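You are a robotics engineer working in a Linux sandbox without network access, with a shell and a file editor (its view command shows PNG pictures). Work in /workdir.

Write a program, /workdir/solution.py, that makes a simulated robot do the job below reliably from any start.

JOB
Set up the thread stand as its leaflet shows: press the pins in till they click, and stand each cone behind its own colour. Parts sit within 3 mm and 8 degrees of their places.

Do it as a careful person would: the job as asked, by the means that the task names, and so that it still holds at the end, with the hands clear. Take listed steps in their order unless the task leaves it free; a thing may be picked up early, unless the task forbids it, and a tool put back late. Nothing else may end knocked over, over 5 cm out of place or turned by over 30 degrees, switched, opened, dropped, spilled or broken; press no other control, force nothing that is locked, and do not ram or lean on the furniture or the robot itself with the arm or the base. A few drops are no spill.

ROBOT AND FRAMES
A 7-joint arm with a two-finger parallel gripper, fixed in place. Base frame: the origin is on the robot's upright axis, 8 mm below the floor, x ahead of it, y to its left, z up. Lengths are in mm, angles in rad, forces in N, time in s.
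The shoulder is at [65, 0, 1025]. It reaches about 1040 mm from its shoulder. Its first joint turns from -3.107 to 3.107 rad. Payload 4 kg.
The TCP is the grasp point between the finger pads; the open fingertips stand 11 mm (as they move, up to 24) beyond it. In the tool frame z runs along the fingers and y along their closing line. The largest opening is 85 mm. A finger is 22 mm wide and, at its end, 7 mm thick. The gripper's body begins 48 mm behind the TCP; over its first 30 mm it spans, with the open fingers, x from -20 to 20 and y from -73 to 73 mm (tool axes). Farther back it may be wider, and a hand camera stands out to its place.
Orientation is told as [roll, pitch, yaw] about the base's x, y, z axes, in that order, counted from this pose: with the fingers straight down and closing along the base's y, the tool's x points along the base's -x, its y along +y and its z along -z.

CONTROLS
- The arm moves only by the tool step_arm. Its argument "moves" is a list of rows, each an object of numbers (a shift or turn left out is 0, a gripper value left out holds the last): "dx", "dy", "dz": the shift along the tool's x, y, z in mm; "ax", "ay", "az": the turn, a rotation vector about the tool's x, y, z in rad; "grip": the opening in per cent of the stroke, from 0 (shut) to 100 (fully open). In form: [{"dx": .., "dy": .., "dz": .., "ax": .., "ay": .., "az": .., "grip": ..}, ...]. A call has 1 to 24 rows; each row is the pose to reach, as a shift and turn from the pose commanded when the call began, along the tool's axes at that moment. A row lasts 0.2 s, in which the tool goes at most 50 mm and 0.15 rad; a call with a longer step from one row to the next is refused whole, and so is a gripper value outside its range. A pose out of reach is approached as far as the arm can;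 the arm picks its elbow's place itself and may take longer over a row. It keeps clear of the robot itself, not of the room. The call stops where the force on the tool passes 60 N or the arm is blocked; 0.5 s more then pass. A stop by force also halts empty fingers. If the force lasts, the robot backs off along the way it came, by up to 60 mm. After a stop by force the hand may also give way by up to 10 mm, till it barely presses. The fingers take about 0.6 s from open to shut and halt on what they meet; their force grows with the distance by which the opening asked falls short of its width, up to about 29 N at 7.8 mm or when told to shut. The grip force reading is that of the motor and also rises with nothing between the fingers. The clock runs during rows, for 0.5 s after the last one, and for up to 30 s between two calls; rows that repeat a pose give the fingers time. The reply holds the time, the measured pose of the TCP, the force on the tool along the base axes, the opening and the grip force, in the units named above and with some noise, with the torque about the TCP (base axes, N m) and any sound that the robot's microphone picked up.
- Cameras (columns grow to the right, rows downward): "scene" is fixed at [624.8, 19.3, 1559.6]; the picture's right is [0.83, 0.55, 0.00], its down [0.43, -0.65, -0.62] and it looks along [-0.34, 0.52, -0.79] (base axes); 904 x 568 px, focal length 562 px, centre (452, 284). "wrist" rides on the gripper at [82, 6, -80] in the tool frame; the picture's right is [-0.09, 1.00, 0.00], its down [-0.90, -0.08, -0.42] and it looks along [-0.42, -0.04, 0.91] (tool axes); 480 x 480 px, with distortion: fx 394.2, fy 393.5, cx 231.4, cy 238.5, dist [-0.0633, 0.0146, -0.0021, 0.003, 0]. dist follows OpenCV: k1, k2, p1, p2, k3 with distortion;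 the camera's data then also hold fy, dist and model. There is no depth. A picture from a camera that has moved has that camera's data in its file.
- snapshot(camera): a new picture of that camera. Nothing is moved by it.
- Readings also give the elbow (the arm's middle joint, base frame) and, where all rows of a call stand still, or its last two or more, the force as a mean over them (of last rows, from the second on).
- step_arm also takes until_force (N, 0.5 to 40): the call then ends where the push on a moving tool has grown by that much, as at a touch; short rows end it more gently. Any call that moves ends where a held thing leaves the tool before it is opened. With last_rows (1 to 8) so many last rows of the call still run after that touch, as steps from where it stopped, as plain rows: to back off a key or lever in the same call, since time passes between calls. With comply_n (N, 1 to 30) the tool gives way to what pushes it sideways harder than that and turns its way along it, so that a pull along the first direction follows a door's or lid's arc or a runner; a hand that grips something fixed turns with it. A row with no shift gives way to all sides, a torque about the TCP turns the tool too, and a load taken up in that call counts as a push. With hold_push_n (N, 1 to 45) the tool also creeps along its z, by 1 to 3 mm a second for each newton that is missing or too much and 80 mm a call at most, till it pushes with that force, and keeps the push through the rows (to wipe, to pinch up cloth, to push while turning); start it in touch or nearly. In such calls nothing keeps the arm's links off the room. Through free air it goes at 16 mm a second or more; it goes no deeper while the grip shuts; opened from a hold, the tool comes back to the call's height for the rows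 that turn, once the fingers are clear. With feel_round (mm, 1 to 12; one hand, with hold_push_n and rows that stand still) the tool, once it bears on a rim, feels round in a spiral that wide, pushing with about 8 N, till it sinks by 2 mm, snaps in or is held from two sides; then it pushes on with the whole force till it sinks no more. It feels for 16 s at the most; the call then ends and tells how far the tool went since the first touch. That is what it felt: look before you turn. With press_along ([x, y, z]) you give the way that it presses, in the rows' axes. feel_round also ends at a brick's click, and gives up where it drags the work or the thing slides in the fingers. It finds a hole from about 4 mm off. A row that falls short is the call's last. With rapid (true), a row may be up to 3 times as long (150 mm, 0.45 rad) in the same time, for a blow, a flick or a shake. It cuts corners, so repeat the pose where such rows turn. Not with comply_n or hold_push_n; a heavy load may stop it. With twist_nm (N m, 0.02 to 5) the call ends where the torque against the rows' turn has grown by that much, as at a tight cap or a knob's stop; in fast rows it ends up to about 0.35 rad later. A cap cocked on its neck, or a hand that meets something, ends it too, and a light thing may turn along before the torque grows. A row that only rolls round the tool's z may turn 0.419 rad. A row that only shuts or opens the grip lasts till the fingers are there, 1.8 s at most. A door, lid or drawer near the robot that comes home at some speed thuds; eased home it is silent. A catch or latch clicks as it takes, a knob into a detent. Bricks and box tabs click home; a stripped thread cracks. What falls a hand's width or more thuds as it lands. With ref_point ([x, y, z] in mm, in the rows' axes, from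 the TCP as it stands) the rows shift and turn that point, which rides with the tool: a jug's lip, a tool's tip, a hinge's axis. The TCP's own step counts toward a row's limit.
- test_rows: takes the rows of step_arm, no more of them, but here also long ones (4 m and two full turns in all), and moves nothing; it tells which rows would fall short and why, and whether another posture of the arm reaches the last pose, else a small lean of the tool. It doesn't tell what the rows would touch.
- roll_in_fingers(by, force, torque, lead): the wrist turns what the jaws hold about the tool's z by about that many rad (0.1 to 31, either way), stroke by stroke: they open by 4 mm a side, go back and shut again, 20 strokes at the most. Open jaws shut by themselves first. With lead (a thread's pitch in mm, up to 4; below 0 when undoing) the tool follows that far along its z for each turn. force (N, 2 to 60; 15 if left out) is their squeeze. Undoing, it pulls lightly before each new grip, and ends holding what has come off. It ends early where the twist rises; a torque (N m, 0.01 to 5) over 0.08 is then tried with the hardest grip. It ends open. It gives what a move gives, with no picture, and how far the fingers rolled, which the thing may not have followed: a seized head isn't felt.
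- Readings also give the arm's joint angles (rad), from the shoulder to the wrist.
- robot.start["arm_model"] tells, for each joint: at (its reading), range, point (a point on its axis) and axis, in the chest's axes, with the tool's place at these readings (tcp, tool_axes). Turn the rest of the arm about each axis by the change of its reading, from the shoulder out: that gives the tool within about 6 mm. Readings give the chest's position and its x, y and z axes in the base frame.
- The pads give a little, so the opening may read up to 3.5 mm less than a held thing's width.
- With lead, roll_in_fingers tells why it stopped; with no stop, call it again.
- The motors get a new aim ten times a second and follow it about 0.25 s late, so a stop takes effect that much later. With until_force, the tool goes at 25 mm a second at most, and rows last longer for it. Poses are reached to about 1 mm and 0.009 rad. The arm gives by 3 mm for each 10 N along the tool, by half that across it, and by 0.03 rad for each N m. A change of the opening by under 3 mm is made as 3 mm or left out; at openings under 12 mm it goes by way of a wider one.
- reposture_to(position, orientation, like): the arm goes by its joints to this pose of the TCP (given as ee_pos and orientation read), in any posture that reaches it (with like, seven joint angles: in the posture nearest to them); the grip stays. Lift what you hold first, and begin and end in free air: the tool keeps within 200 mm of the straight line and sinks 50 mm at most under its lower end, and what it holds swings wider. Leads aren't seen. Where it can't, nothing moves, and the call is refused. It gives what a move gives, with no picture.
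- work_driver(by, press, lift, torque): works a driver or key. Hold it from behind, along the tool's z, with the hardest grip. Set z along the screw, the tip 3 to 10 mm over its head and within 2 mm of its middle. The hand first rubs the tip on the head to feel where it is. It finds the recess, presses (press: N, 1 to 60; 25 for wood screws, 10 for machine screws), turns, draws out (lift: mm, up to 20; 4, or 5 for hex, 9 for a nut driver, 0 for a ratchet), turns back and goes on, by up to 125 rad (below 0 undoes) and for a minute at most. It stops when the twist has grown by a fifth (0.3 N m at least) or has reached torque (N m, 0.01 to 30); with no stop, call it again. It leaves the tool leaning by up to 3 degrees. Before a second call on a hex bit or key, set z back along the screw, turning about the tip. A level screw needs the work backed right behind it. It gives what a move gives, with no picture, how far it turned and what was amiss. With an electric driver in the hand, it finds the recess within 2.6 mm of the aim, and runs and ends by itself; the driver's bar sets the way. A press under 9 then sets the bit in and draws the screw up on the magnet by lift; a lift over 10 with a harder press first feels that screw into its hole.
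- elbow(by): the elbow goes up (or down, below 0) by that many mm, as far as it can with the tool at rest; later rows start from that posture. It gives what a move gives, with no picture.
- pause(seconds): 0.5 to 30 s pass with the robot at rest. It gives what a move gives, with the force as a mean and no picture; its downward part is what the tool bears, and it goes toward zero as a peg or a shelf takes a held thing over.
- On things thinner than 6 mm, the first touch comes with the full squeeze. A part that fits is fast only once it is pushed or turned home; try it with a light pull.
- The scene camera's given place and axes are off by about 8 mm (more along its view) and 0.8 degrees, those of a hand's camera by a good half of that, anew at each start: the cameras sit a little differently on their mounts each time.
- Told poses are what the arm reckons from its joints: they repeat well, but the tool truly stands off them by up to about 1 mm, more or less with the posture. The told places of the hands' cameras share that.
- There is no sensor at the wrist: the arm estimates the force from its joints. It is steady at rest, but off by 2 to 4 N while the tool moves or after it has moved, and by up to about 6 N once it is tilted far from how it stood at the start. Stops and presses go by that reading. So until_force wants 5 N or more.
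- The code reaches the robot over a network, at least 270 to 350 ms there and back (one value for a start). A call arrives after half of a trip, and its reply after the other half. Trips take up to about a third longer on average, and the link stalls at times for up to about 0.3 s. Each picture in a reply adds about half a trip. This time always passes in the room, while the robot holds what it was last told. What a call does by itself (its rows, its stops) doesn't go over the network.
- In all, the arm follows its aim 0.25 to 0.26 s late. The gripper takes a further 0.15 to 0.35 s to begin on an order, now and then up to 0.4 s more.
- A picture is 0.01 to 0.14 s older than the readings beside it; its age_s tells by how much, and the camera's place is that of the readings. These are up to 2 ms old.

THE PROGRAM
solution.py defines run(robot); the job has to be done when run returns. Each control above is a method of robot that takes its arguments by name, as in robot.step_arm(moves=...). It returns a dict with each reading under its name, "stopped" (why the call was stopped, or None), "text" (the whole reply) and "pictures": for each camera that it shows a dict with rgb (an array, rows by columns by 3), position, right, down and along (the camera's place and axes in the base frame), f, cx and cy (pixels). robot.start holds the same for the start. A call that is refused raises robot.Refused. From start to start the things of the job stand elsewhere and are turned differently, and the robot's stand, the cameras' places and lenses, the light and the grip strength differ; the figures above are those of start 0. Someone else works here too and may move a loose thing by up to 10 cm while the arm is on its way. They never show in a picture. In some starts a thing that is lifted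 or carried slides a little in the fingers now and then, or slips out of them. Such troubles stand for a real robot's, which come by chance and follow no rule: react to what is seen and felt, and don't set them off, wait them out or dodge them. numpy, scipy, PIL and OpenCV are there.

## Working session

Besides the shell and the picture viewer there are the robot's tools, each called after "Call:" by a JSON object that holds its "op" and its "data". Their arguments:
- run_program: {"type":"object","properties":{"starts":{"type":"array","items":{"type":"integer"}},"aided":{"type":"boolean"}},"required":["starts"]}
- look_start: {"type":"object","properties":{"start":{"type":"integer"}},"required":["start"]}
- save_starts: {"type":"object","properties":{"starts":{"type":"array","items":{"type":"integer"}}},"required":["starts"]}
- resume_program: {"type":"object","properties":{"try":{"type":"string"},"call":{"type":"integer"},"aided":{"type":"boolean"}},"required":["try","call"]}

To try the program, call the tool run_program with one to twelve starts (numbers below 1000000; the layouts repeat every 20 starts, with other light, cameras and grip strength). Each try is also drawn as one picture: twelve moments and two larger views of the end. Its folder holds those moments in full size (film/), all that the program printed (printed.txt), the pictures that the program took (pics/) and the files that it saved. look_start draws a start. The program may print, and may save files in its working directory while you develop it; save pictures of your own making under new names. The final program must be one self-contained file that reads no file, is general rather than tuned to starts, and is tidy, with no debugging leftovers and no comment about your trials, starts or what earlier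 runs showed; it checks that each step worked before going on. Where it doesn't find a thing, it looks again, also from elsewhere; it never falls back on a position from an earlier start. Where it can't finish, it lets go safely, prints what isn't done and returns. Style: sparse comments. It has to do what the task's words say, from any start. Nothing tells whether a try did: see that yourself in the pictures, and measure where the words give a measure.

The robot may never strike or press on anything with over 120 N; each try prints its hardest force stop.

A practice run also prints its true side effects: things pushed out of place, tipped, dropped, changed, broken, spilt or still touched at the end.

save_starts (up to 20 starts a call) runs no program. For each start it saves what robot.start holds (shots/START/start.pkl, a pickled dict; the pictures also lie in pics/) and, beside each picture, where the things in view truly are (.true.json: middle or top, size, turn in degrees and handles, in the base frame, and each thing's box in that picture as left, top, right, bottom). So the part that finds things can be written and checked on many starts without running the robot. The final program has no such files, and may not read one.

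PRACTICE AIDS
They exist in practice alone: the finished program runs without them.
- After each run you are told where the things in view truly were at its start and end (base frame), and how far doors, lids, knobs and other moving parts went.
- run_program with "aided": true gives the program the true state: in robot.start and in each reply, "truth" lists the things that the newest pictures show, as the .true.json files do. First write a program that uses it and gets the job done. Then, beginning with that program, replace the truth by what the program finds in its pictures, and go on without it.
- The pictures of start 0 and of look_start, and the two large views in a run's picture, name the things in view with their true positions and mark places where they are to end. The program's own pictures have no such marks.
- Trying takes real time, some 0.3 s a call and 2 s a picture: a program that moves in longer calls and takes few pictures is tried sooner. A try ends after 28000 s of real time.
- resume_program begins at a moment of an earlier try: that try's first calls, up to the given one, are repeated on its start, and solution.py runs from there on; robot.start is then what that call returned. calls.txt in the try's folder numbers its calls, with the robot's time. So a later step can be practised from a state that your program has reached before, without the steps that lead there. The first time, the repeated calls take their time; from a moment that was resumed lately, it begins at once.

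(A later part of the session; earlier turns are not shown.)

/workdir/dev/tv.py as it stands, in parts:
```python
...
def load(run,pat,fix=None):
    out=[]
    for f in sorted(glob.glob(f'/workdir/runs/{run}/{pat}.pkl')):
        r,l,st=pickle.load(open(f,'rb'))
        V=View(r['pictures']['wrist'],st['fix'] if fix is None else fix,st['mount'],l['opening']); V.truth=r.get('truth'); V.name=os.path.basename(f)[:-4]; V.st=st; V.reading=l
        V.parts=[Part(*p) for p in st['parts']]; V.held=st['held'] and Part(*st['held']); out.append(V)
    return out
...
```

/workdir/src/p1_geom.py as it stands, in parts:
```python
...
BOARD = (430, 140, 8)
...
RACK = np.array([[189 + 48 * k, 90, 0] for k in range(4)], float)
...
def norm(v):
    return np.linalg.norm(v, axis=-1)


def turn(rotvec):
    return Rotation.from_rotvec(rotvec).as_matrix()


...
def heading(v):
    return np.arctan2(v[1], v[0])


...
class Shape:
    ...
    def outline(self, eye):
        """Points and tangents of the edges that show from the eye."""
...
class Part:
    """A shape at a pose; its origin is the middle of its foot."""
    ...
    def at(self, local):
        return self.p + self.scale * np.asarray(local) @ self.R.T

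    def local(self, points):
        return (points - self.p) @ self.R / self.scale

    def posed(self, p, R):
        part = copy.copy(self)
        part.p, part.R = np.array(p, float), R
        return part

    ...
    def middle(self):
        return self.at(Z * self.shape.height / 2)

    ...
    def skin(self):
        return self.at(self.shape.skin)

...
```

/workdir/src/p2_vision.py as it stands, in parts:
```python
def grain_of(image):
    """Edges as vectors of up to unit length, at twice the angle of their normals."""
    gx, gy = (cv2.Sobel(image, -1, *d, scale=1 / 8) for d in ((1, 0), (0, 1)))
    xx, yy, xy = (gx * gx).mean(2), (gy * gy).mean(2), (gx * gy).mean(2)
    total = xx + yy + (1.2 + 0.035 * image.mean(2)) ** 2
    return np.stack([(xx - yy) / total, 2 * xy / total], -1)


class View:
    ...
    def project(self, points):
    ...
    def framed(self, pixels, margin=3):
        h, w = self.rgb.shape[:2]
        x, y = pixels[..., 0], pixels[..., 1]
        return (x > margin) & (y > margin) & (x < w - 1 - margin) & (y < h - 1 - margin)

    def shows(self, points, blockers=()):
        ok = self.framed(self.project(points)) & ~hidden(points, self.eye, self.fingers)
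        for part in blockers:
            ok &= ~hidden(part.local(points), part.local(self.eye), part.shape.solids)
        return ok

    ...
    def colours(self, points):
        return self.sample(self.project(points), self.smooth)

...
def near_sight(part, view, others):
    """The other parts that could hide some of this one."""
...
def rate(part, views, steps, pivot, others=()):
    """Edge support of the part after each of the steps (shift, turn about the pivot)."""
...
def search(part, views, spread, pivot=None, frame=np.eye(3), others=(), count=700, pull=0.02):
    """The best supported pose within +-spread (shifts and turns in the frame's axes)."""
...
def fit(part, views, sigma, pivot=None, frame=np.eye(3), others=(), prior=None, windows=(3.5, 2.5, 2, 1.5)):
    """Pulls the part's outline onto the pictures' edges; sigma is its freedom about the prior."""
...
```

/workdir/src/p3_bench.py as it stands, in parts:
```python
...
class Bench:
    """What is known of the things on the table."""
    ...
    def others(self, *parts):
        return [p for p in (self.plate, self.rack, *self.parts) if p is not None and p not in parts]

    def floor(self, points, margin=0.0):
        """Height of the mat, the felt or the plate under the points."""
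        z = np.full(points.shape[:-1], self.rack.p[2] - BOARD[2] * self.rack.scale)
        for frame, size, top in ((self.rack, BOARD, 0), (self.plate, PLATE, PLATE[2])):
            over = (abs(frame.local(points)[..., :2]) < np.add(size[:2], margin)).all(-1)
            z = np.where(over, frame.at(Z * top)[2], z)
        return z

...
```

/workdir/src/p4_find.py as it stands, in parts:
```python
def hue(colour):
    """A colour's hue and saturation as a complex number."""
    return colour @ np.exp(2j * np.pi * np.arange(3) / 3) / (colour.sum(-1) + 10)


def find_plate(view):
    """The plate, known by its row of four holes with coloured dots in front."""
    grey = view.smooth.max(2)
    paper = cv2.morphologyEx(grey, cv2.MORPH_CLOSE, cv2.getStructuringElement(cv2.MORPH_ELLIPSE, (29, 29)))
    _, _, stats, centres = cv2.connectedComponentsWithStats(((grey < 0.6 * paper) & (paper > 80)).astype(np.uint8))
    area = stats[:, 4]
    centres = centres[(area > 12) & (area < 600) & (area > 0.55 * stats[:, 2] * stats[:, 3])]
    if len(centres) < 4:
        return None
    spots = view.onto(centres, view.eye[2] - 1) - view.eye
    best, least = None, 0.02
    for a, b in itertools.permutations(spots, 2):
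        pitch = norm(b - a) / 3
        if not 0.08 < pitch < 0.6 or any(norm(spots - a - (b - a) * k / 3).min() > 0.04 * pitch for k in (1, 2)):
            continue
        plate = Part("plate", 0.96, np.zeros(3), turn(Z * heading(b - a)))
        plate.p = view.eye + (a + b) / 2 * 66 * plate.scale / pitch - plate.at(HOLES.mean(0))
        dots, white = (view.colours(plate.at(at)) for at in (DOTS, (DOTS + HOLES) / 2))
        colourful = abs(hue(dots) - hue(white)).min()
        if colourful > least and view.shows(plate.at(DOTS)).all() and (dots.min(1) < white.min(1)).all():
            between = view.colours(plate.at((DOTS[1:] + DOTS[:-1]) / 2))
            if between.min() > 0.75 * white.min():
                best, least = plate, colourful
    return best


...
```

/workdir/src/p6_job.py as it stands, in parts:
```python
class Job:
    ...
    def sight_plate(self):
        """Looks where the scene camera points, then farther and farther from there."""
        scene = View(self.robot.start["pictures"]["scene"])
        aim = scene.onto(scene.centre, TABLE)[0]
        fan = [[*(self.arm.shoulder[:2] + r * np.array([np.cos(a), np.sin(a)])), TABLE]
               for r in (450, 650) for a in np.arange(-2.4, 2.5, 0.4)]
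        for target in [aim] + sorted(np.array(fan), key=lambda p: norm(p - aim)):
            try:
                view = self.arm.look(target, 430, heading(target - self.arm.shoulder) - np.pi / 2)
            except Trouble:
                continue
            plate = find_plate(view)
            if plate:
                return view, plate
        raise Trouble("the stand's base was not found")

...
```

View /workdir/tmp/a.png

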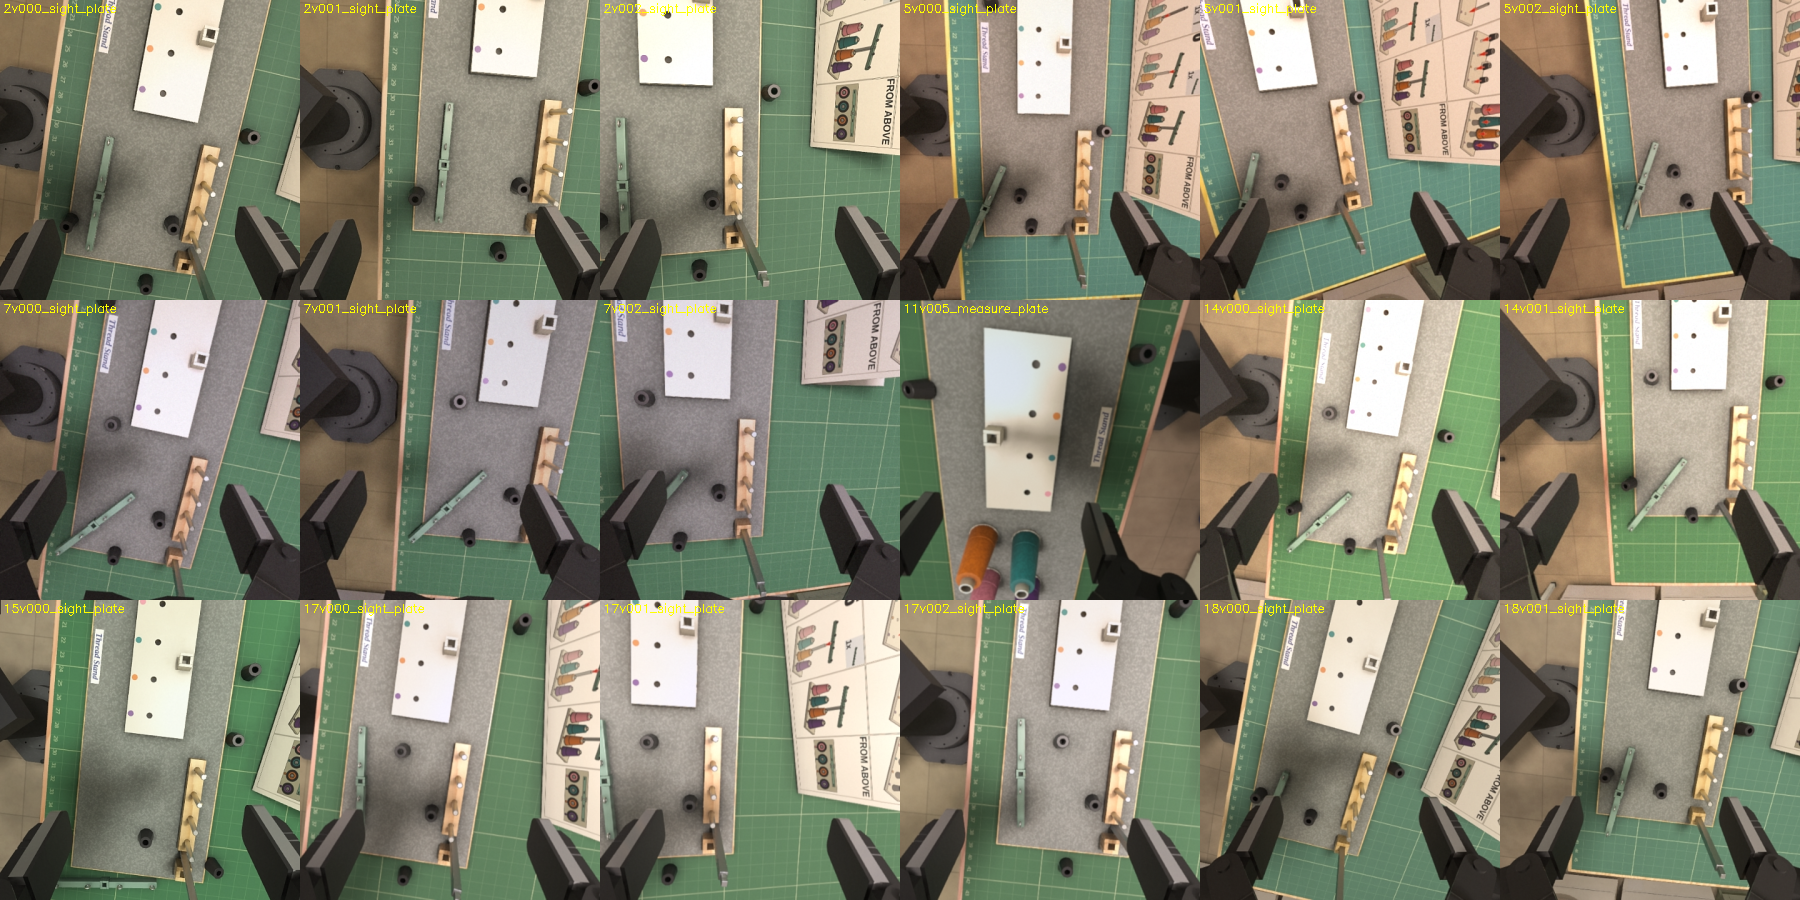

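```bash
cd /workdir && sed -i 's/between.min() > 0.75 \* white.min()/between.min() > 0.55 * white.min()/' src/p4_find.py && sed -i 's/aim = scene.onto(scene.centre, TABLE)\[0\]/aim = scene.onto(scene.centre, TABLE + 100)[0] - 100 * Z/' src/p6_job.py && cat >> src/p4_find.py <<'EOF'


def board_grid(bench, area, cell):
    """Points at the felt's level over an area (x0, x1, y0, y1) of the board's frame."""
    x, y = np.meshgrid(np.arange(*area[:2], cell), np.arange(*area[2:], cell))
    return bench.rack.at(np.stack([x, y, 0 * x], -1))


def peaks(score, apart, count):
    tops = np.argwhere(score == ndimage.maximum_filter(score, apart))
    return [tuple(tops[k]) for k in np.argsort(-score[tuple(tops.T)])[:count]]


def standing_guesses(kind, views, bench, area, count, others):
    """Slides the upright part's outline over the area."""
    grid = board_grid(bench, area, 2.5)
    grid[..., 2] = bench.floor(grid)
    score = np.zeros(grid.shape[:2])
    part = Part(kind, bench.rack.scale, grid[0, 0], bench.rack.R)
    for i, j in itertools.product(*(range(0, n, 28) for n in score.shape)):
        tile = grid[i:i + 28, j:j + 28]
        part = part.posed(tile.mean((0, 1)), part.R)
        shifts = tile.reshape(-1, 3) - part.p
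        score[i:i + 28, j:j + 28] = rate(part, views, np.c_[shifts, 0 * shifts], part.p).reshape(tile.shape[:2])
    for other in others:
        if other in bench.parts:
            score[KDTree(other.skin[:, :2]).query(grid[..., :2], distance_upper_bound=8)[0] < 8] = -1
    return [part.posed(grid[ij], part.R) for ij in peaks(score, 11, count)]


def lying_guesses(kind, stance, views, bench, area, count):
    """Turns and slides the outline of a part that lies flat over a picture made from above."""
    cell, board = 1.5, bench.rack
    part = Part(kind, 1.0, np.zeros(3), stance)
    part.p = -part.middle * [1, 1, 0] - Z * part.skin[:, 2].min()
    edges = part.shape.outline(part.local(Z * 2000))
    points, tangents = part.at(edges[:, :3]), edges[:, 3:] @ stance.T
    flat = abs(tangents[:, 2]) < 0.7
    grid = board_grid(bench, np.add(area, [-60, 60, -60, 60]), cell)
    half = int(norm(points).max() / cell) + 2
    guesses = []
    for level in (0, -BOARD[2]):
        grain, seen = 0, 0.5
        for view in views:
            pixels = view.project(grid + Z * board.scale * (level + np.median(points[:, 2]))).astype(np.float32)
            inside = view.framed(pixels, 6)[..., None]
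            grain = grain + inside * grain_of(cv2.remap(view.smooth, pixels, None, cv2.INTER_LINEAR))
            seen = seen + inside
        grain = (grain / seen).astype(np.float32)
        best, best_yaw = np.zeros((2, *grid.shape[:2]))
        for yaw in np.arange(0, np.pi * (1 if kind in ("pin", "bar") else 2), 1.5 / half):
            x, y, _ = np.round(half + turn(Z * yaw) @ points[flat].T / cell).astype(int)
            angle = 2 * (heading(tangents[flat].T) + yaw)
            pattern = np.zeros((2, 2 * half + 1, 2 * half + 1), np.float32)
            pattern[:, y, x] = -np.cos(angle), -np.sin(angle)
            score = sum(cv2.filter2D(grain[..., k], -1, pattern[k], borderType=cv2.BORDER_CONSTANT) for k in (0, 1))
            best_yaw[score > best] = yaw
            best = np.maximum(best, score)
        for ij in peaks(best, 15, count):
            R = board.R @ turn(Z * best_yaw[ij])
            guesses.append(Part(kind, board.scale, grid[ij] + board.scale * (R @ part.p + Z * level), R @ stance))
    return guesses


def colour_of(part, views, others=()):
    """The part's colour where it shows, or None."""
    points = part.middle + 0.6 * (part.skin - part.middle)
    samples = np.vstack([view.colours(points[view.shows(points, near_sight(part, view, others))]) for view in views])
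    return np.median(samples, 0) if len(samples) > 10 else None
EOF
cat > dev/t5.py <<'EOF'
from tv import *
K={'cone holder':'holder','square mast':'mast','guide bar':'bar','cone pin':'pin'}
def truths(Vs):
    T={}
    for V in Vs:
        for t in V.truth:
            k=K.get(t['name'],'cone' if t['name'].endswith('thread cone') else None)
            if k: T[tuple(t['centre'])]=dict(t,kind=k)
    return list(T.values())
def bench_of(Vs):
    b=Bench(); b.plate,b.rack=Vs[-1].parts[:2]; return b
if __name__=='__main__':
 for s in map(int,sys.argv[1:]):
    Vs=load(f'012_start{s}','v*overview'); T=truths(Vs); b=bench_of(Vs)
    r=fit(search(b.rack,Vs,[3,3,0,0,0,0]),Vs,[3,3,1,.0,.0,.005],pivot=b.rack.at([300,90,0])); print(s,'rack',b.rack.local(r.at([300,90,0])),r.score)
    g=board_grid(b,(-400,400,-120,120),10).reshape(-1,3); felt=np.median(np.vstack([V.colours(g[V.shows(g)]) for V in Vs]),0); print('felt',felt)
    def show(P):
        d=min(norm(P.middle[:2]-t['centre'][:2]) for t in T if t['kind']==P.kind); c=colour_of(P,Vs)
        if c is None: return 'none'
        h=hue(100*c/felt)
        return '%s(%.0f %.2f b%.2f s%.2f h%.0f)'%('*' if d<6 else '',d,P.score,(c/felt).mean(),abs(h),np.degrees(np.angle(h)))
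    b.parts=[fit(search(Part('pin',r.scale,b.rack.at(p),r.R),Vs,[2,2,0,0,0,0],others=[r]),Vs,[3,3,1,.02,.02,0],others=[r]) for p in RACK]; print('  pin',*map(show,b.parts))
    for kind in ('cone','holder','mast','bar'):
        t=time.time()
        G=lying_guesses(kind,np.eye(3),Vs,b,(-480,520,-200,200),3) if kind=='bar' else standing_guesses(kind,Vs,b,(-480,520,-200,200),7 if kind!='mast' else 4,b.parts)
        t=time.time()-t; y=kind in('mast','bar')
        G=[fit(search(P,Vs,[2,2,0,0,0,{'mast':.8,'bar':.02}.get(kind,0)],others=b.others()),Vs,[3,3,1,.02,.02,.2*y],others=b.others()) for P in G]
        print('  ',kind,'%.1fs'%t,*map(show,G))
EOF
cd dev; python t5.py 2 4 5 11 14 15 19
```

```text
2 rack [300.89  90.26  -0.21] 0.6068912155569363
felt [159.91 153.17 136.93]
  pin *(1 0.56 b0.96 s0.11 h36) *(1 0.55 b0.98 s0.12 h37) *(1 0.60 b1.01 s0.11 h37) *(1 0.54 b0.98 s0.11 h38)
   cone 1.2s *(1 0.61 b0.80 s0.22 h21) *(1 0.65 b0.74 s0.13 h-86) *(0 0.59 b0.63 s0.13 h179) *(1 0.60 b1.07 s0.11 h-18) (563 0.22 b0.80 s0.08 h149) (362 0.27 b0.72 s0.07 h148) (412 0.20 b0.82 s0.08 h149)
   holder 1.0s *(1 0.67 b0.40 s0.03 h33) *(1 0.75 b0.38 s0.01 h159) *(1 0.65 b0.54 s0.01 h-91) *(1 0.75 b0.34 s0.01 h2) (401 0.19 b0.52 s0.15 h179) (500 0.24 b0.73 s0.13 h-86) (472 0.23 b1.00 s0.01 h-49)
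   mast 0.9s *(1 0.54 b0.72 s0.02 h57) (794 0.33 b0.74 s0.08 h148) (815 0.46 b0.73 s0.08 h148) (84 0.29 b0.88 s0.01 h60)
   bar 7.1s *(1 0.64 b1.06 s0.04 h161) (14 0.40 b1.01 s0.04 h155) (17 0.43 b1.08 s0.04 h160) *(1 0.59 b1.05 s0.04 h160) (15 0.36 b1.00 s0.04 h159) (709 0.36 b0.72 s0.08 h147)
4 rack [301.52  89.55  -0.66] 0.6431462329112343
felt [169.57 164.52 146.82]
  pin *(1 0.49 b0.97 s0.10 h35) *(1 0.50 b0.94 s0.12 h36) *(1 0.49 b0.93 s0.12 h36) *(1 0.43 b0.93 s0.11 h35)
   cone 1.4s *(0 0.64 b0.80 s0.22 h25) *(0 0.62 b0.66 s0.14 h-178) *(1 0.65 b0.72 s0.12 h-84) *(2 0.60 b0.99 s0.10 h-15) (153 0.17 b0.72 s0.10 h174) (132 0.15 b0.72 s0.10 h175) (563 0.20 b0.81 s0.03 h67)
   holder 1.2s *(1 0.71 b0.29 s0.02 h65) *(1 0.72 b0.60 s0.00 h-25) *(4 0.46 b0.36 s0.01 h-18) *(4 0.38 b0.36 s0.00 h143) (383 0.30 b0.60 s0.10 h-79) (95 0.25 b1.07 s0.08 h33) (196 0.23 b1.38 s0.02 h-121)
   mast 1.0s *(3 0.58 b0.84 s0.07 h35) (378 0.23 b1.54 s0.02 h-141) (315 0.22 b1.55 s0.02 h-136) (401 0.18 b1.53 s0.02 h-144)
   bar 7.0s *(1 0.60 b1.08 s0.04 h161) (329 0.28 b1.57 s0.03 h-137) (278 0.26 b1.56 s0.03 h-138) *(1 0.57 b1.07 s0.04 h158) (15 0.33 b1.07 s0.04 h160) (328 0.20 b1.55 s0.02 h-149)
5 rack [297.43  88.14   1.  ] 0.6204164474371829
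felt [163.46 144.94 131.63]
  pin *(2 0.54 b0.96 s0.12 h34) *(2 0.57 b0.93 s0.12 h35) *(2 0.53 b0.93 s0.12 h35) *(2 0.47 b0.94 s0.11 h35)
   cone 1.5s *(1 0.65 b1.11 s0.11 h-20) *(1 0.65 b0.90 s0.24 h22) *(2 0.65 b0.67 s0.15 h-178) *(1 0.64 b0.75 s0.13 h-87) (108 0.24 b0.73 s0.06 h139) (120 0.19 b0.83 s0.10 h161) (551 0.20 b0.91 s0.13 h175)
   holder 1.2s *(2 0.72 b0.41 s0.01 h-58) *(1 0.81 b0.33 s0.01 h-6) *(1 0.75 b0.40 s0.01 h-78) *(2 0.74 b0.45 s0.02 h-35) (106 0.37 b1.16 s0.11 h47) (312 0.29 b0.99 s0.10 h-24) (165 0.27 b1.39 s0.02 h-165)
   mast 1.2s *(1 0.58 b0.77 s0.06 h34) (720 0.32 b0.72 s0.06 h-27) (170 0.25 b0.92 s0.01 h51) (458 0.23 b1.63 s0.05 h-153)
   bar 7.1s *(3 0.58 b0.99 s0.05 h166) (318 0.33 b1.69 s0.04 h-165) (369 0.34 b1.70 s0.04 h-165) *(5 0.49 b0.97 s0.05 h165) (466 0.38 b1.29 s0.02 h32) (365 0.22 b1.70 s0.04 h-165)
11 rack [301.71  88.64  -0.11] 0.604658922636654
felt [124.85 120.93 111.07]
  pin *(1 0.46 b0.99 s0.12 h33) *(1 0.45 b0.97 s0.14 h36) *(0 0.46 b0.97 s0.14 h37) *(1 0.41 b0.97 s0.13 h37)
   cone 1.4s *(1 0.60 b0.88 s0.29 h23) *(0 0.62 b1.17 s0.12 h-18) *(1 0.59 b0.68 s0.18 h-177) *(1 0.62 b0.77 s0.15 h-85) (146 0.11 b0.66 s0.08 h139) (632 0.16 b0.64 s0.11 h133) (287 0.19 b0.72 s0.11 h130)
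   holder 1.2s *(1 0.68 b0.40 s0.01 h-69) *(1 0.64 b0.34 s0.01 h-101) *(1 0.64 b0.27 s0.03 h52) (416 0.28 b0.66 s0.14 h-80) *(3 0.31 b0.35 s0.00 h123) (365 0.24 b1.05 s0.12 h-17) (62 0.27 b0.98 s0.10 h36)
   mast 1.0s *(1 0.44 b0.70 s0.04 h30) (91 0.34 b0.84 s0.01 h59) (127 0.28 b0.88 s0.01 h60) (363 0.21 b1.67 s0.00 h159)
   bar 7.0s *(1 0.54 b0.97 s0.05 h164) (370 0.30 b1.72 s0.01 h16) (420 0.30 b1.73 s0.01 h19) *(1 0.51 b0.97 s0.05 h163) (420 0.21 b1.72 s0.01 h16) (370 0.20 b1.71 s0.01 h16)
14 rack [302.5   88.33  -1.09] 0.5329701145911677
felt [197.46 184.27 165.67]
  pin *(1 0.48 b0.91 s0.10 h30) *(1 0.44 b0.91 s0.10 h28) *(1 0.43 b0.92 s0.10 h30) *(0 0.43 b0.91 s0.10 h29)
   cone 1.4s *(1 0.56 b0.87 s0.21 h18) *(1 0.62 b0.77 s0.13 h-88) *(1 0.62 b0.65 s0.14 h177) *(1 0.56 b1.13 s0.08 h-35) (116 0.21 b0.67 s0.12 h129) (145 0.15 b0.59 s0.06 h117) (313 0.16 b0.68 s0.11 h128)
   holder 1.2s *(1 0.73 b0.31 s0.02 h-17) *(1 0.62 b0.42 s0.01 h-60) *(0 0.68 b0.40 s0.01 h-49) (436 0.31 b0.68 s0.13 h-88) *(2 0.33 b0.30 s0.00 h-9) (92 0.31 b1.07 s0.07 h53) (161 0.25 b1.17 s0.01 h-132)
   mast 1.0s *(1 0.57 b0.62 s0.01 h33) (141 0.27 b0.88 s0.01 h53) (278 0.33 b0.64 s0.09 h123) (84 0.31 b0.88 s0.00 h32)
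   bar 7.2s *(0 0.65 b0.93 s0.04 h156) (325 0.28 b1.38 s0.04 h-149) (376 0.28 b1.38 s0.04 h-147) *(0 0.61 b0.92 s0.04 h157) (326 0.20 b1.38 s0.04 h-149) (379 0.17 b1.38 s0.04 h-147)
15 rack [300.71  87.21   0.1 ] 0.5306728313879436
felt [155.4  157.74 141.66]
  pin *(1 0.45 b0.93 s0.09 h34) *(1 0.47 b0.95 s0.11 h38) *(1 0.51 b0.97 s0.10 h37) *(1 0.47 b0.97 s0.11 h35)
   cone 1.4s *(0 0.61 b0.69 s0.27 h26) *(1 0.61 b0.65 s0.13 h-86) *(1 0.63 b0.60 s0.15 h-174) *(1 0.63 b1.07 s0.10 h-13) (342 0.20 b0.64 s0.11 h138) (284 0.22 b0.70 s0.11 h126) (328 0.17 b0.64 s0.10 h140)
   holder 1.1s *(0 0.63 b0.33 s0.03 h35) *(1 0.62 b0.26 s0.03 h94) *(1 0.66 b0.60 s0.01 h-109) (388 0.27 b1.01 s0.06 h-13) (117 0.32 b1.18 s0.02 h33) *(4 0.35 b0.36 s0.00 h-100) (391 0.25 b0.56 s0.15 h-83)
   mast 0.9s none *(1 0.56 b0.75 s0.03 h48) (131 0.30 b0.76 s0.13 h137) (148 0.27 b0.77 s0.13 h137)
   bar 7.2s *(1 0.65 b1.15 s0.05 h164) (15 0.43 b1.17 s0.05 h163) (11 0.45 b1.12 s0.05 h162) *(2 0.69 b1.13 s0.05 h165) (15 0.45 b1.18 s0.05 h162) (93 0.39 b1.00 s0.05 h152)
19 rack [302.23  90.42  -0.92] 0.5807294530623873
felt [129.28 133.29 109.44]
  pin *(0 0.55 b0.93 s0.09 h31) *(0 0.62 b0.92 s0.11 h33) *(1 0.60 b0.91 s0.11 h32) *(1 0.51 b0.93 s0.12 h32)
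   cone 1.4s *(1 0.70 b0.78 s0.26 h22) *(1 0.70 b0.68 s0.14 h-86) *(1 0.70 b0.74 s0.13 h179) *(1 0.66 b0.99 s0.11 h-20) (663 0.26 b0.75 s0.14 h140) (162 0.21 b0.80 s0.12 h136) (442 0.24 b0.77 s0.13 h139)
   holder 1.2s *(0 0.77 b0.35 s0.03 h50) *(0 0.79 b0.38 s0.01 h26) *(0 0.78 b0.40 s0.01 h35) *(0 0.79 b0.35 s0.03 h53) (82 0.35 b1.42 s0.01 h-18) (414 0.35 b0.87 s0.04 h-83) (321 0.32 b1.12 s0.10 h-17)
   mast 1.0s *(0 0.66 b0.66 s0.06 h39) (21 0.30 b0.80 s0.11 h132) (235 0.35 b0.86 s0.13 h142) (118 0.26 b1.13 s0.09 h35)
   bar 7.0s *(0 0.64 b1.08 s0.04 h161) (18 0.41 b1.11 s0.04 h165) (35 0.35 b1.10 s0.04 h165) *(2 0.49 b1.04 s0.04 h163) (478 0.35 b1.30 s0.02 h25) (15 0.38 b1.01 s0.04 h162)
```

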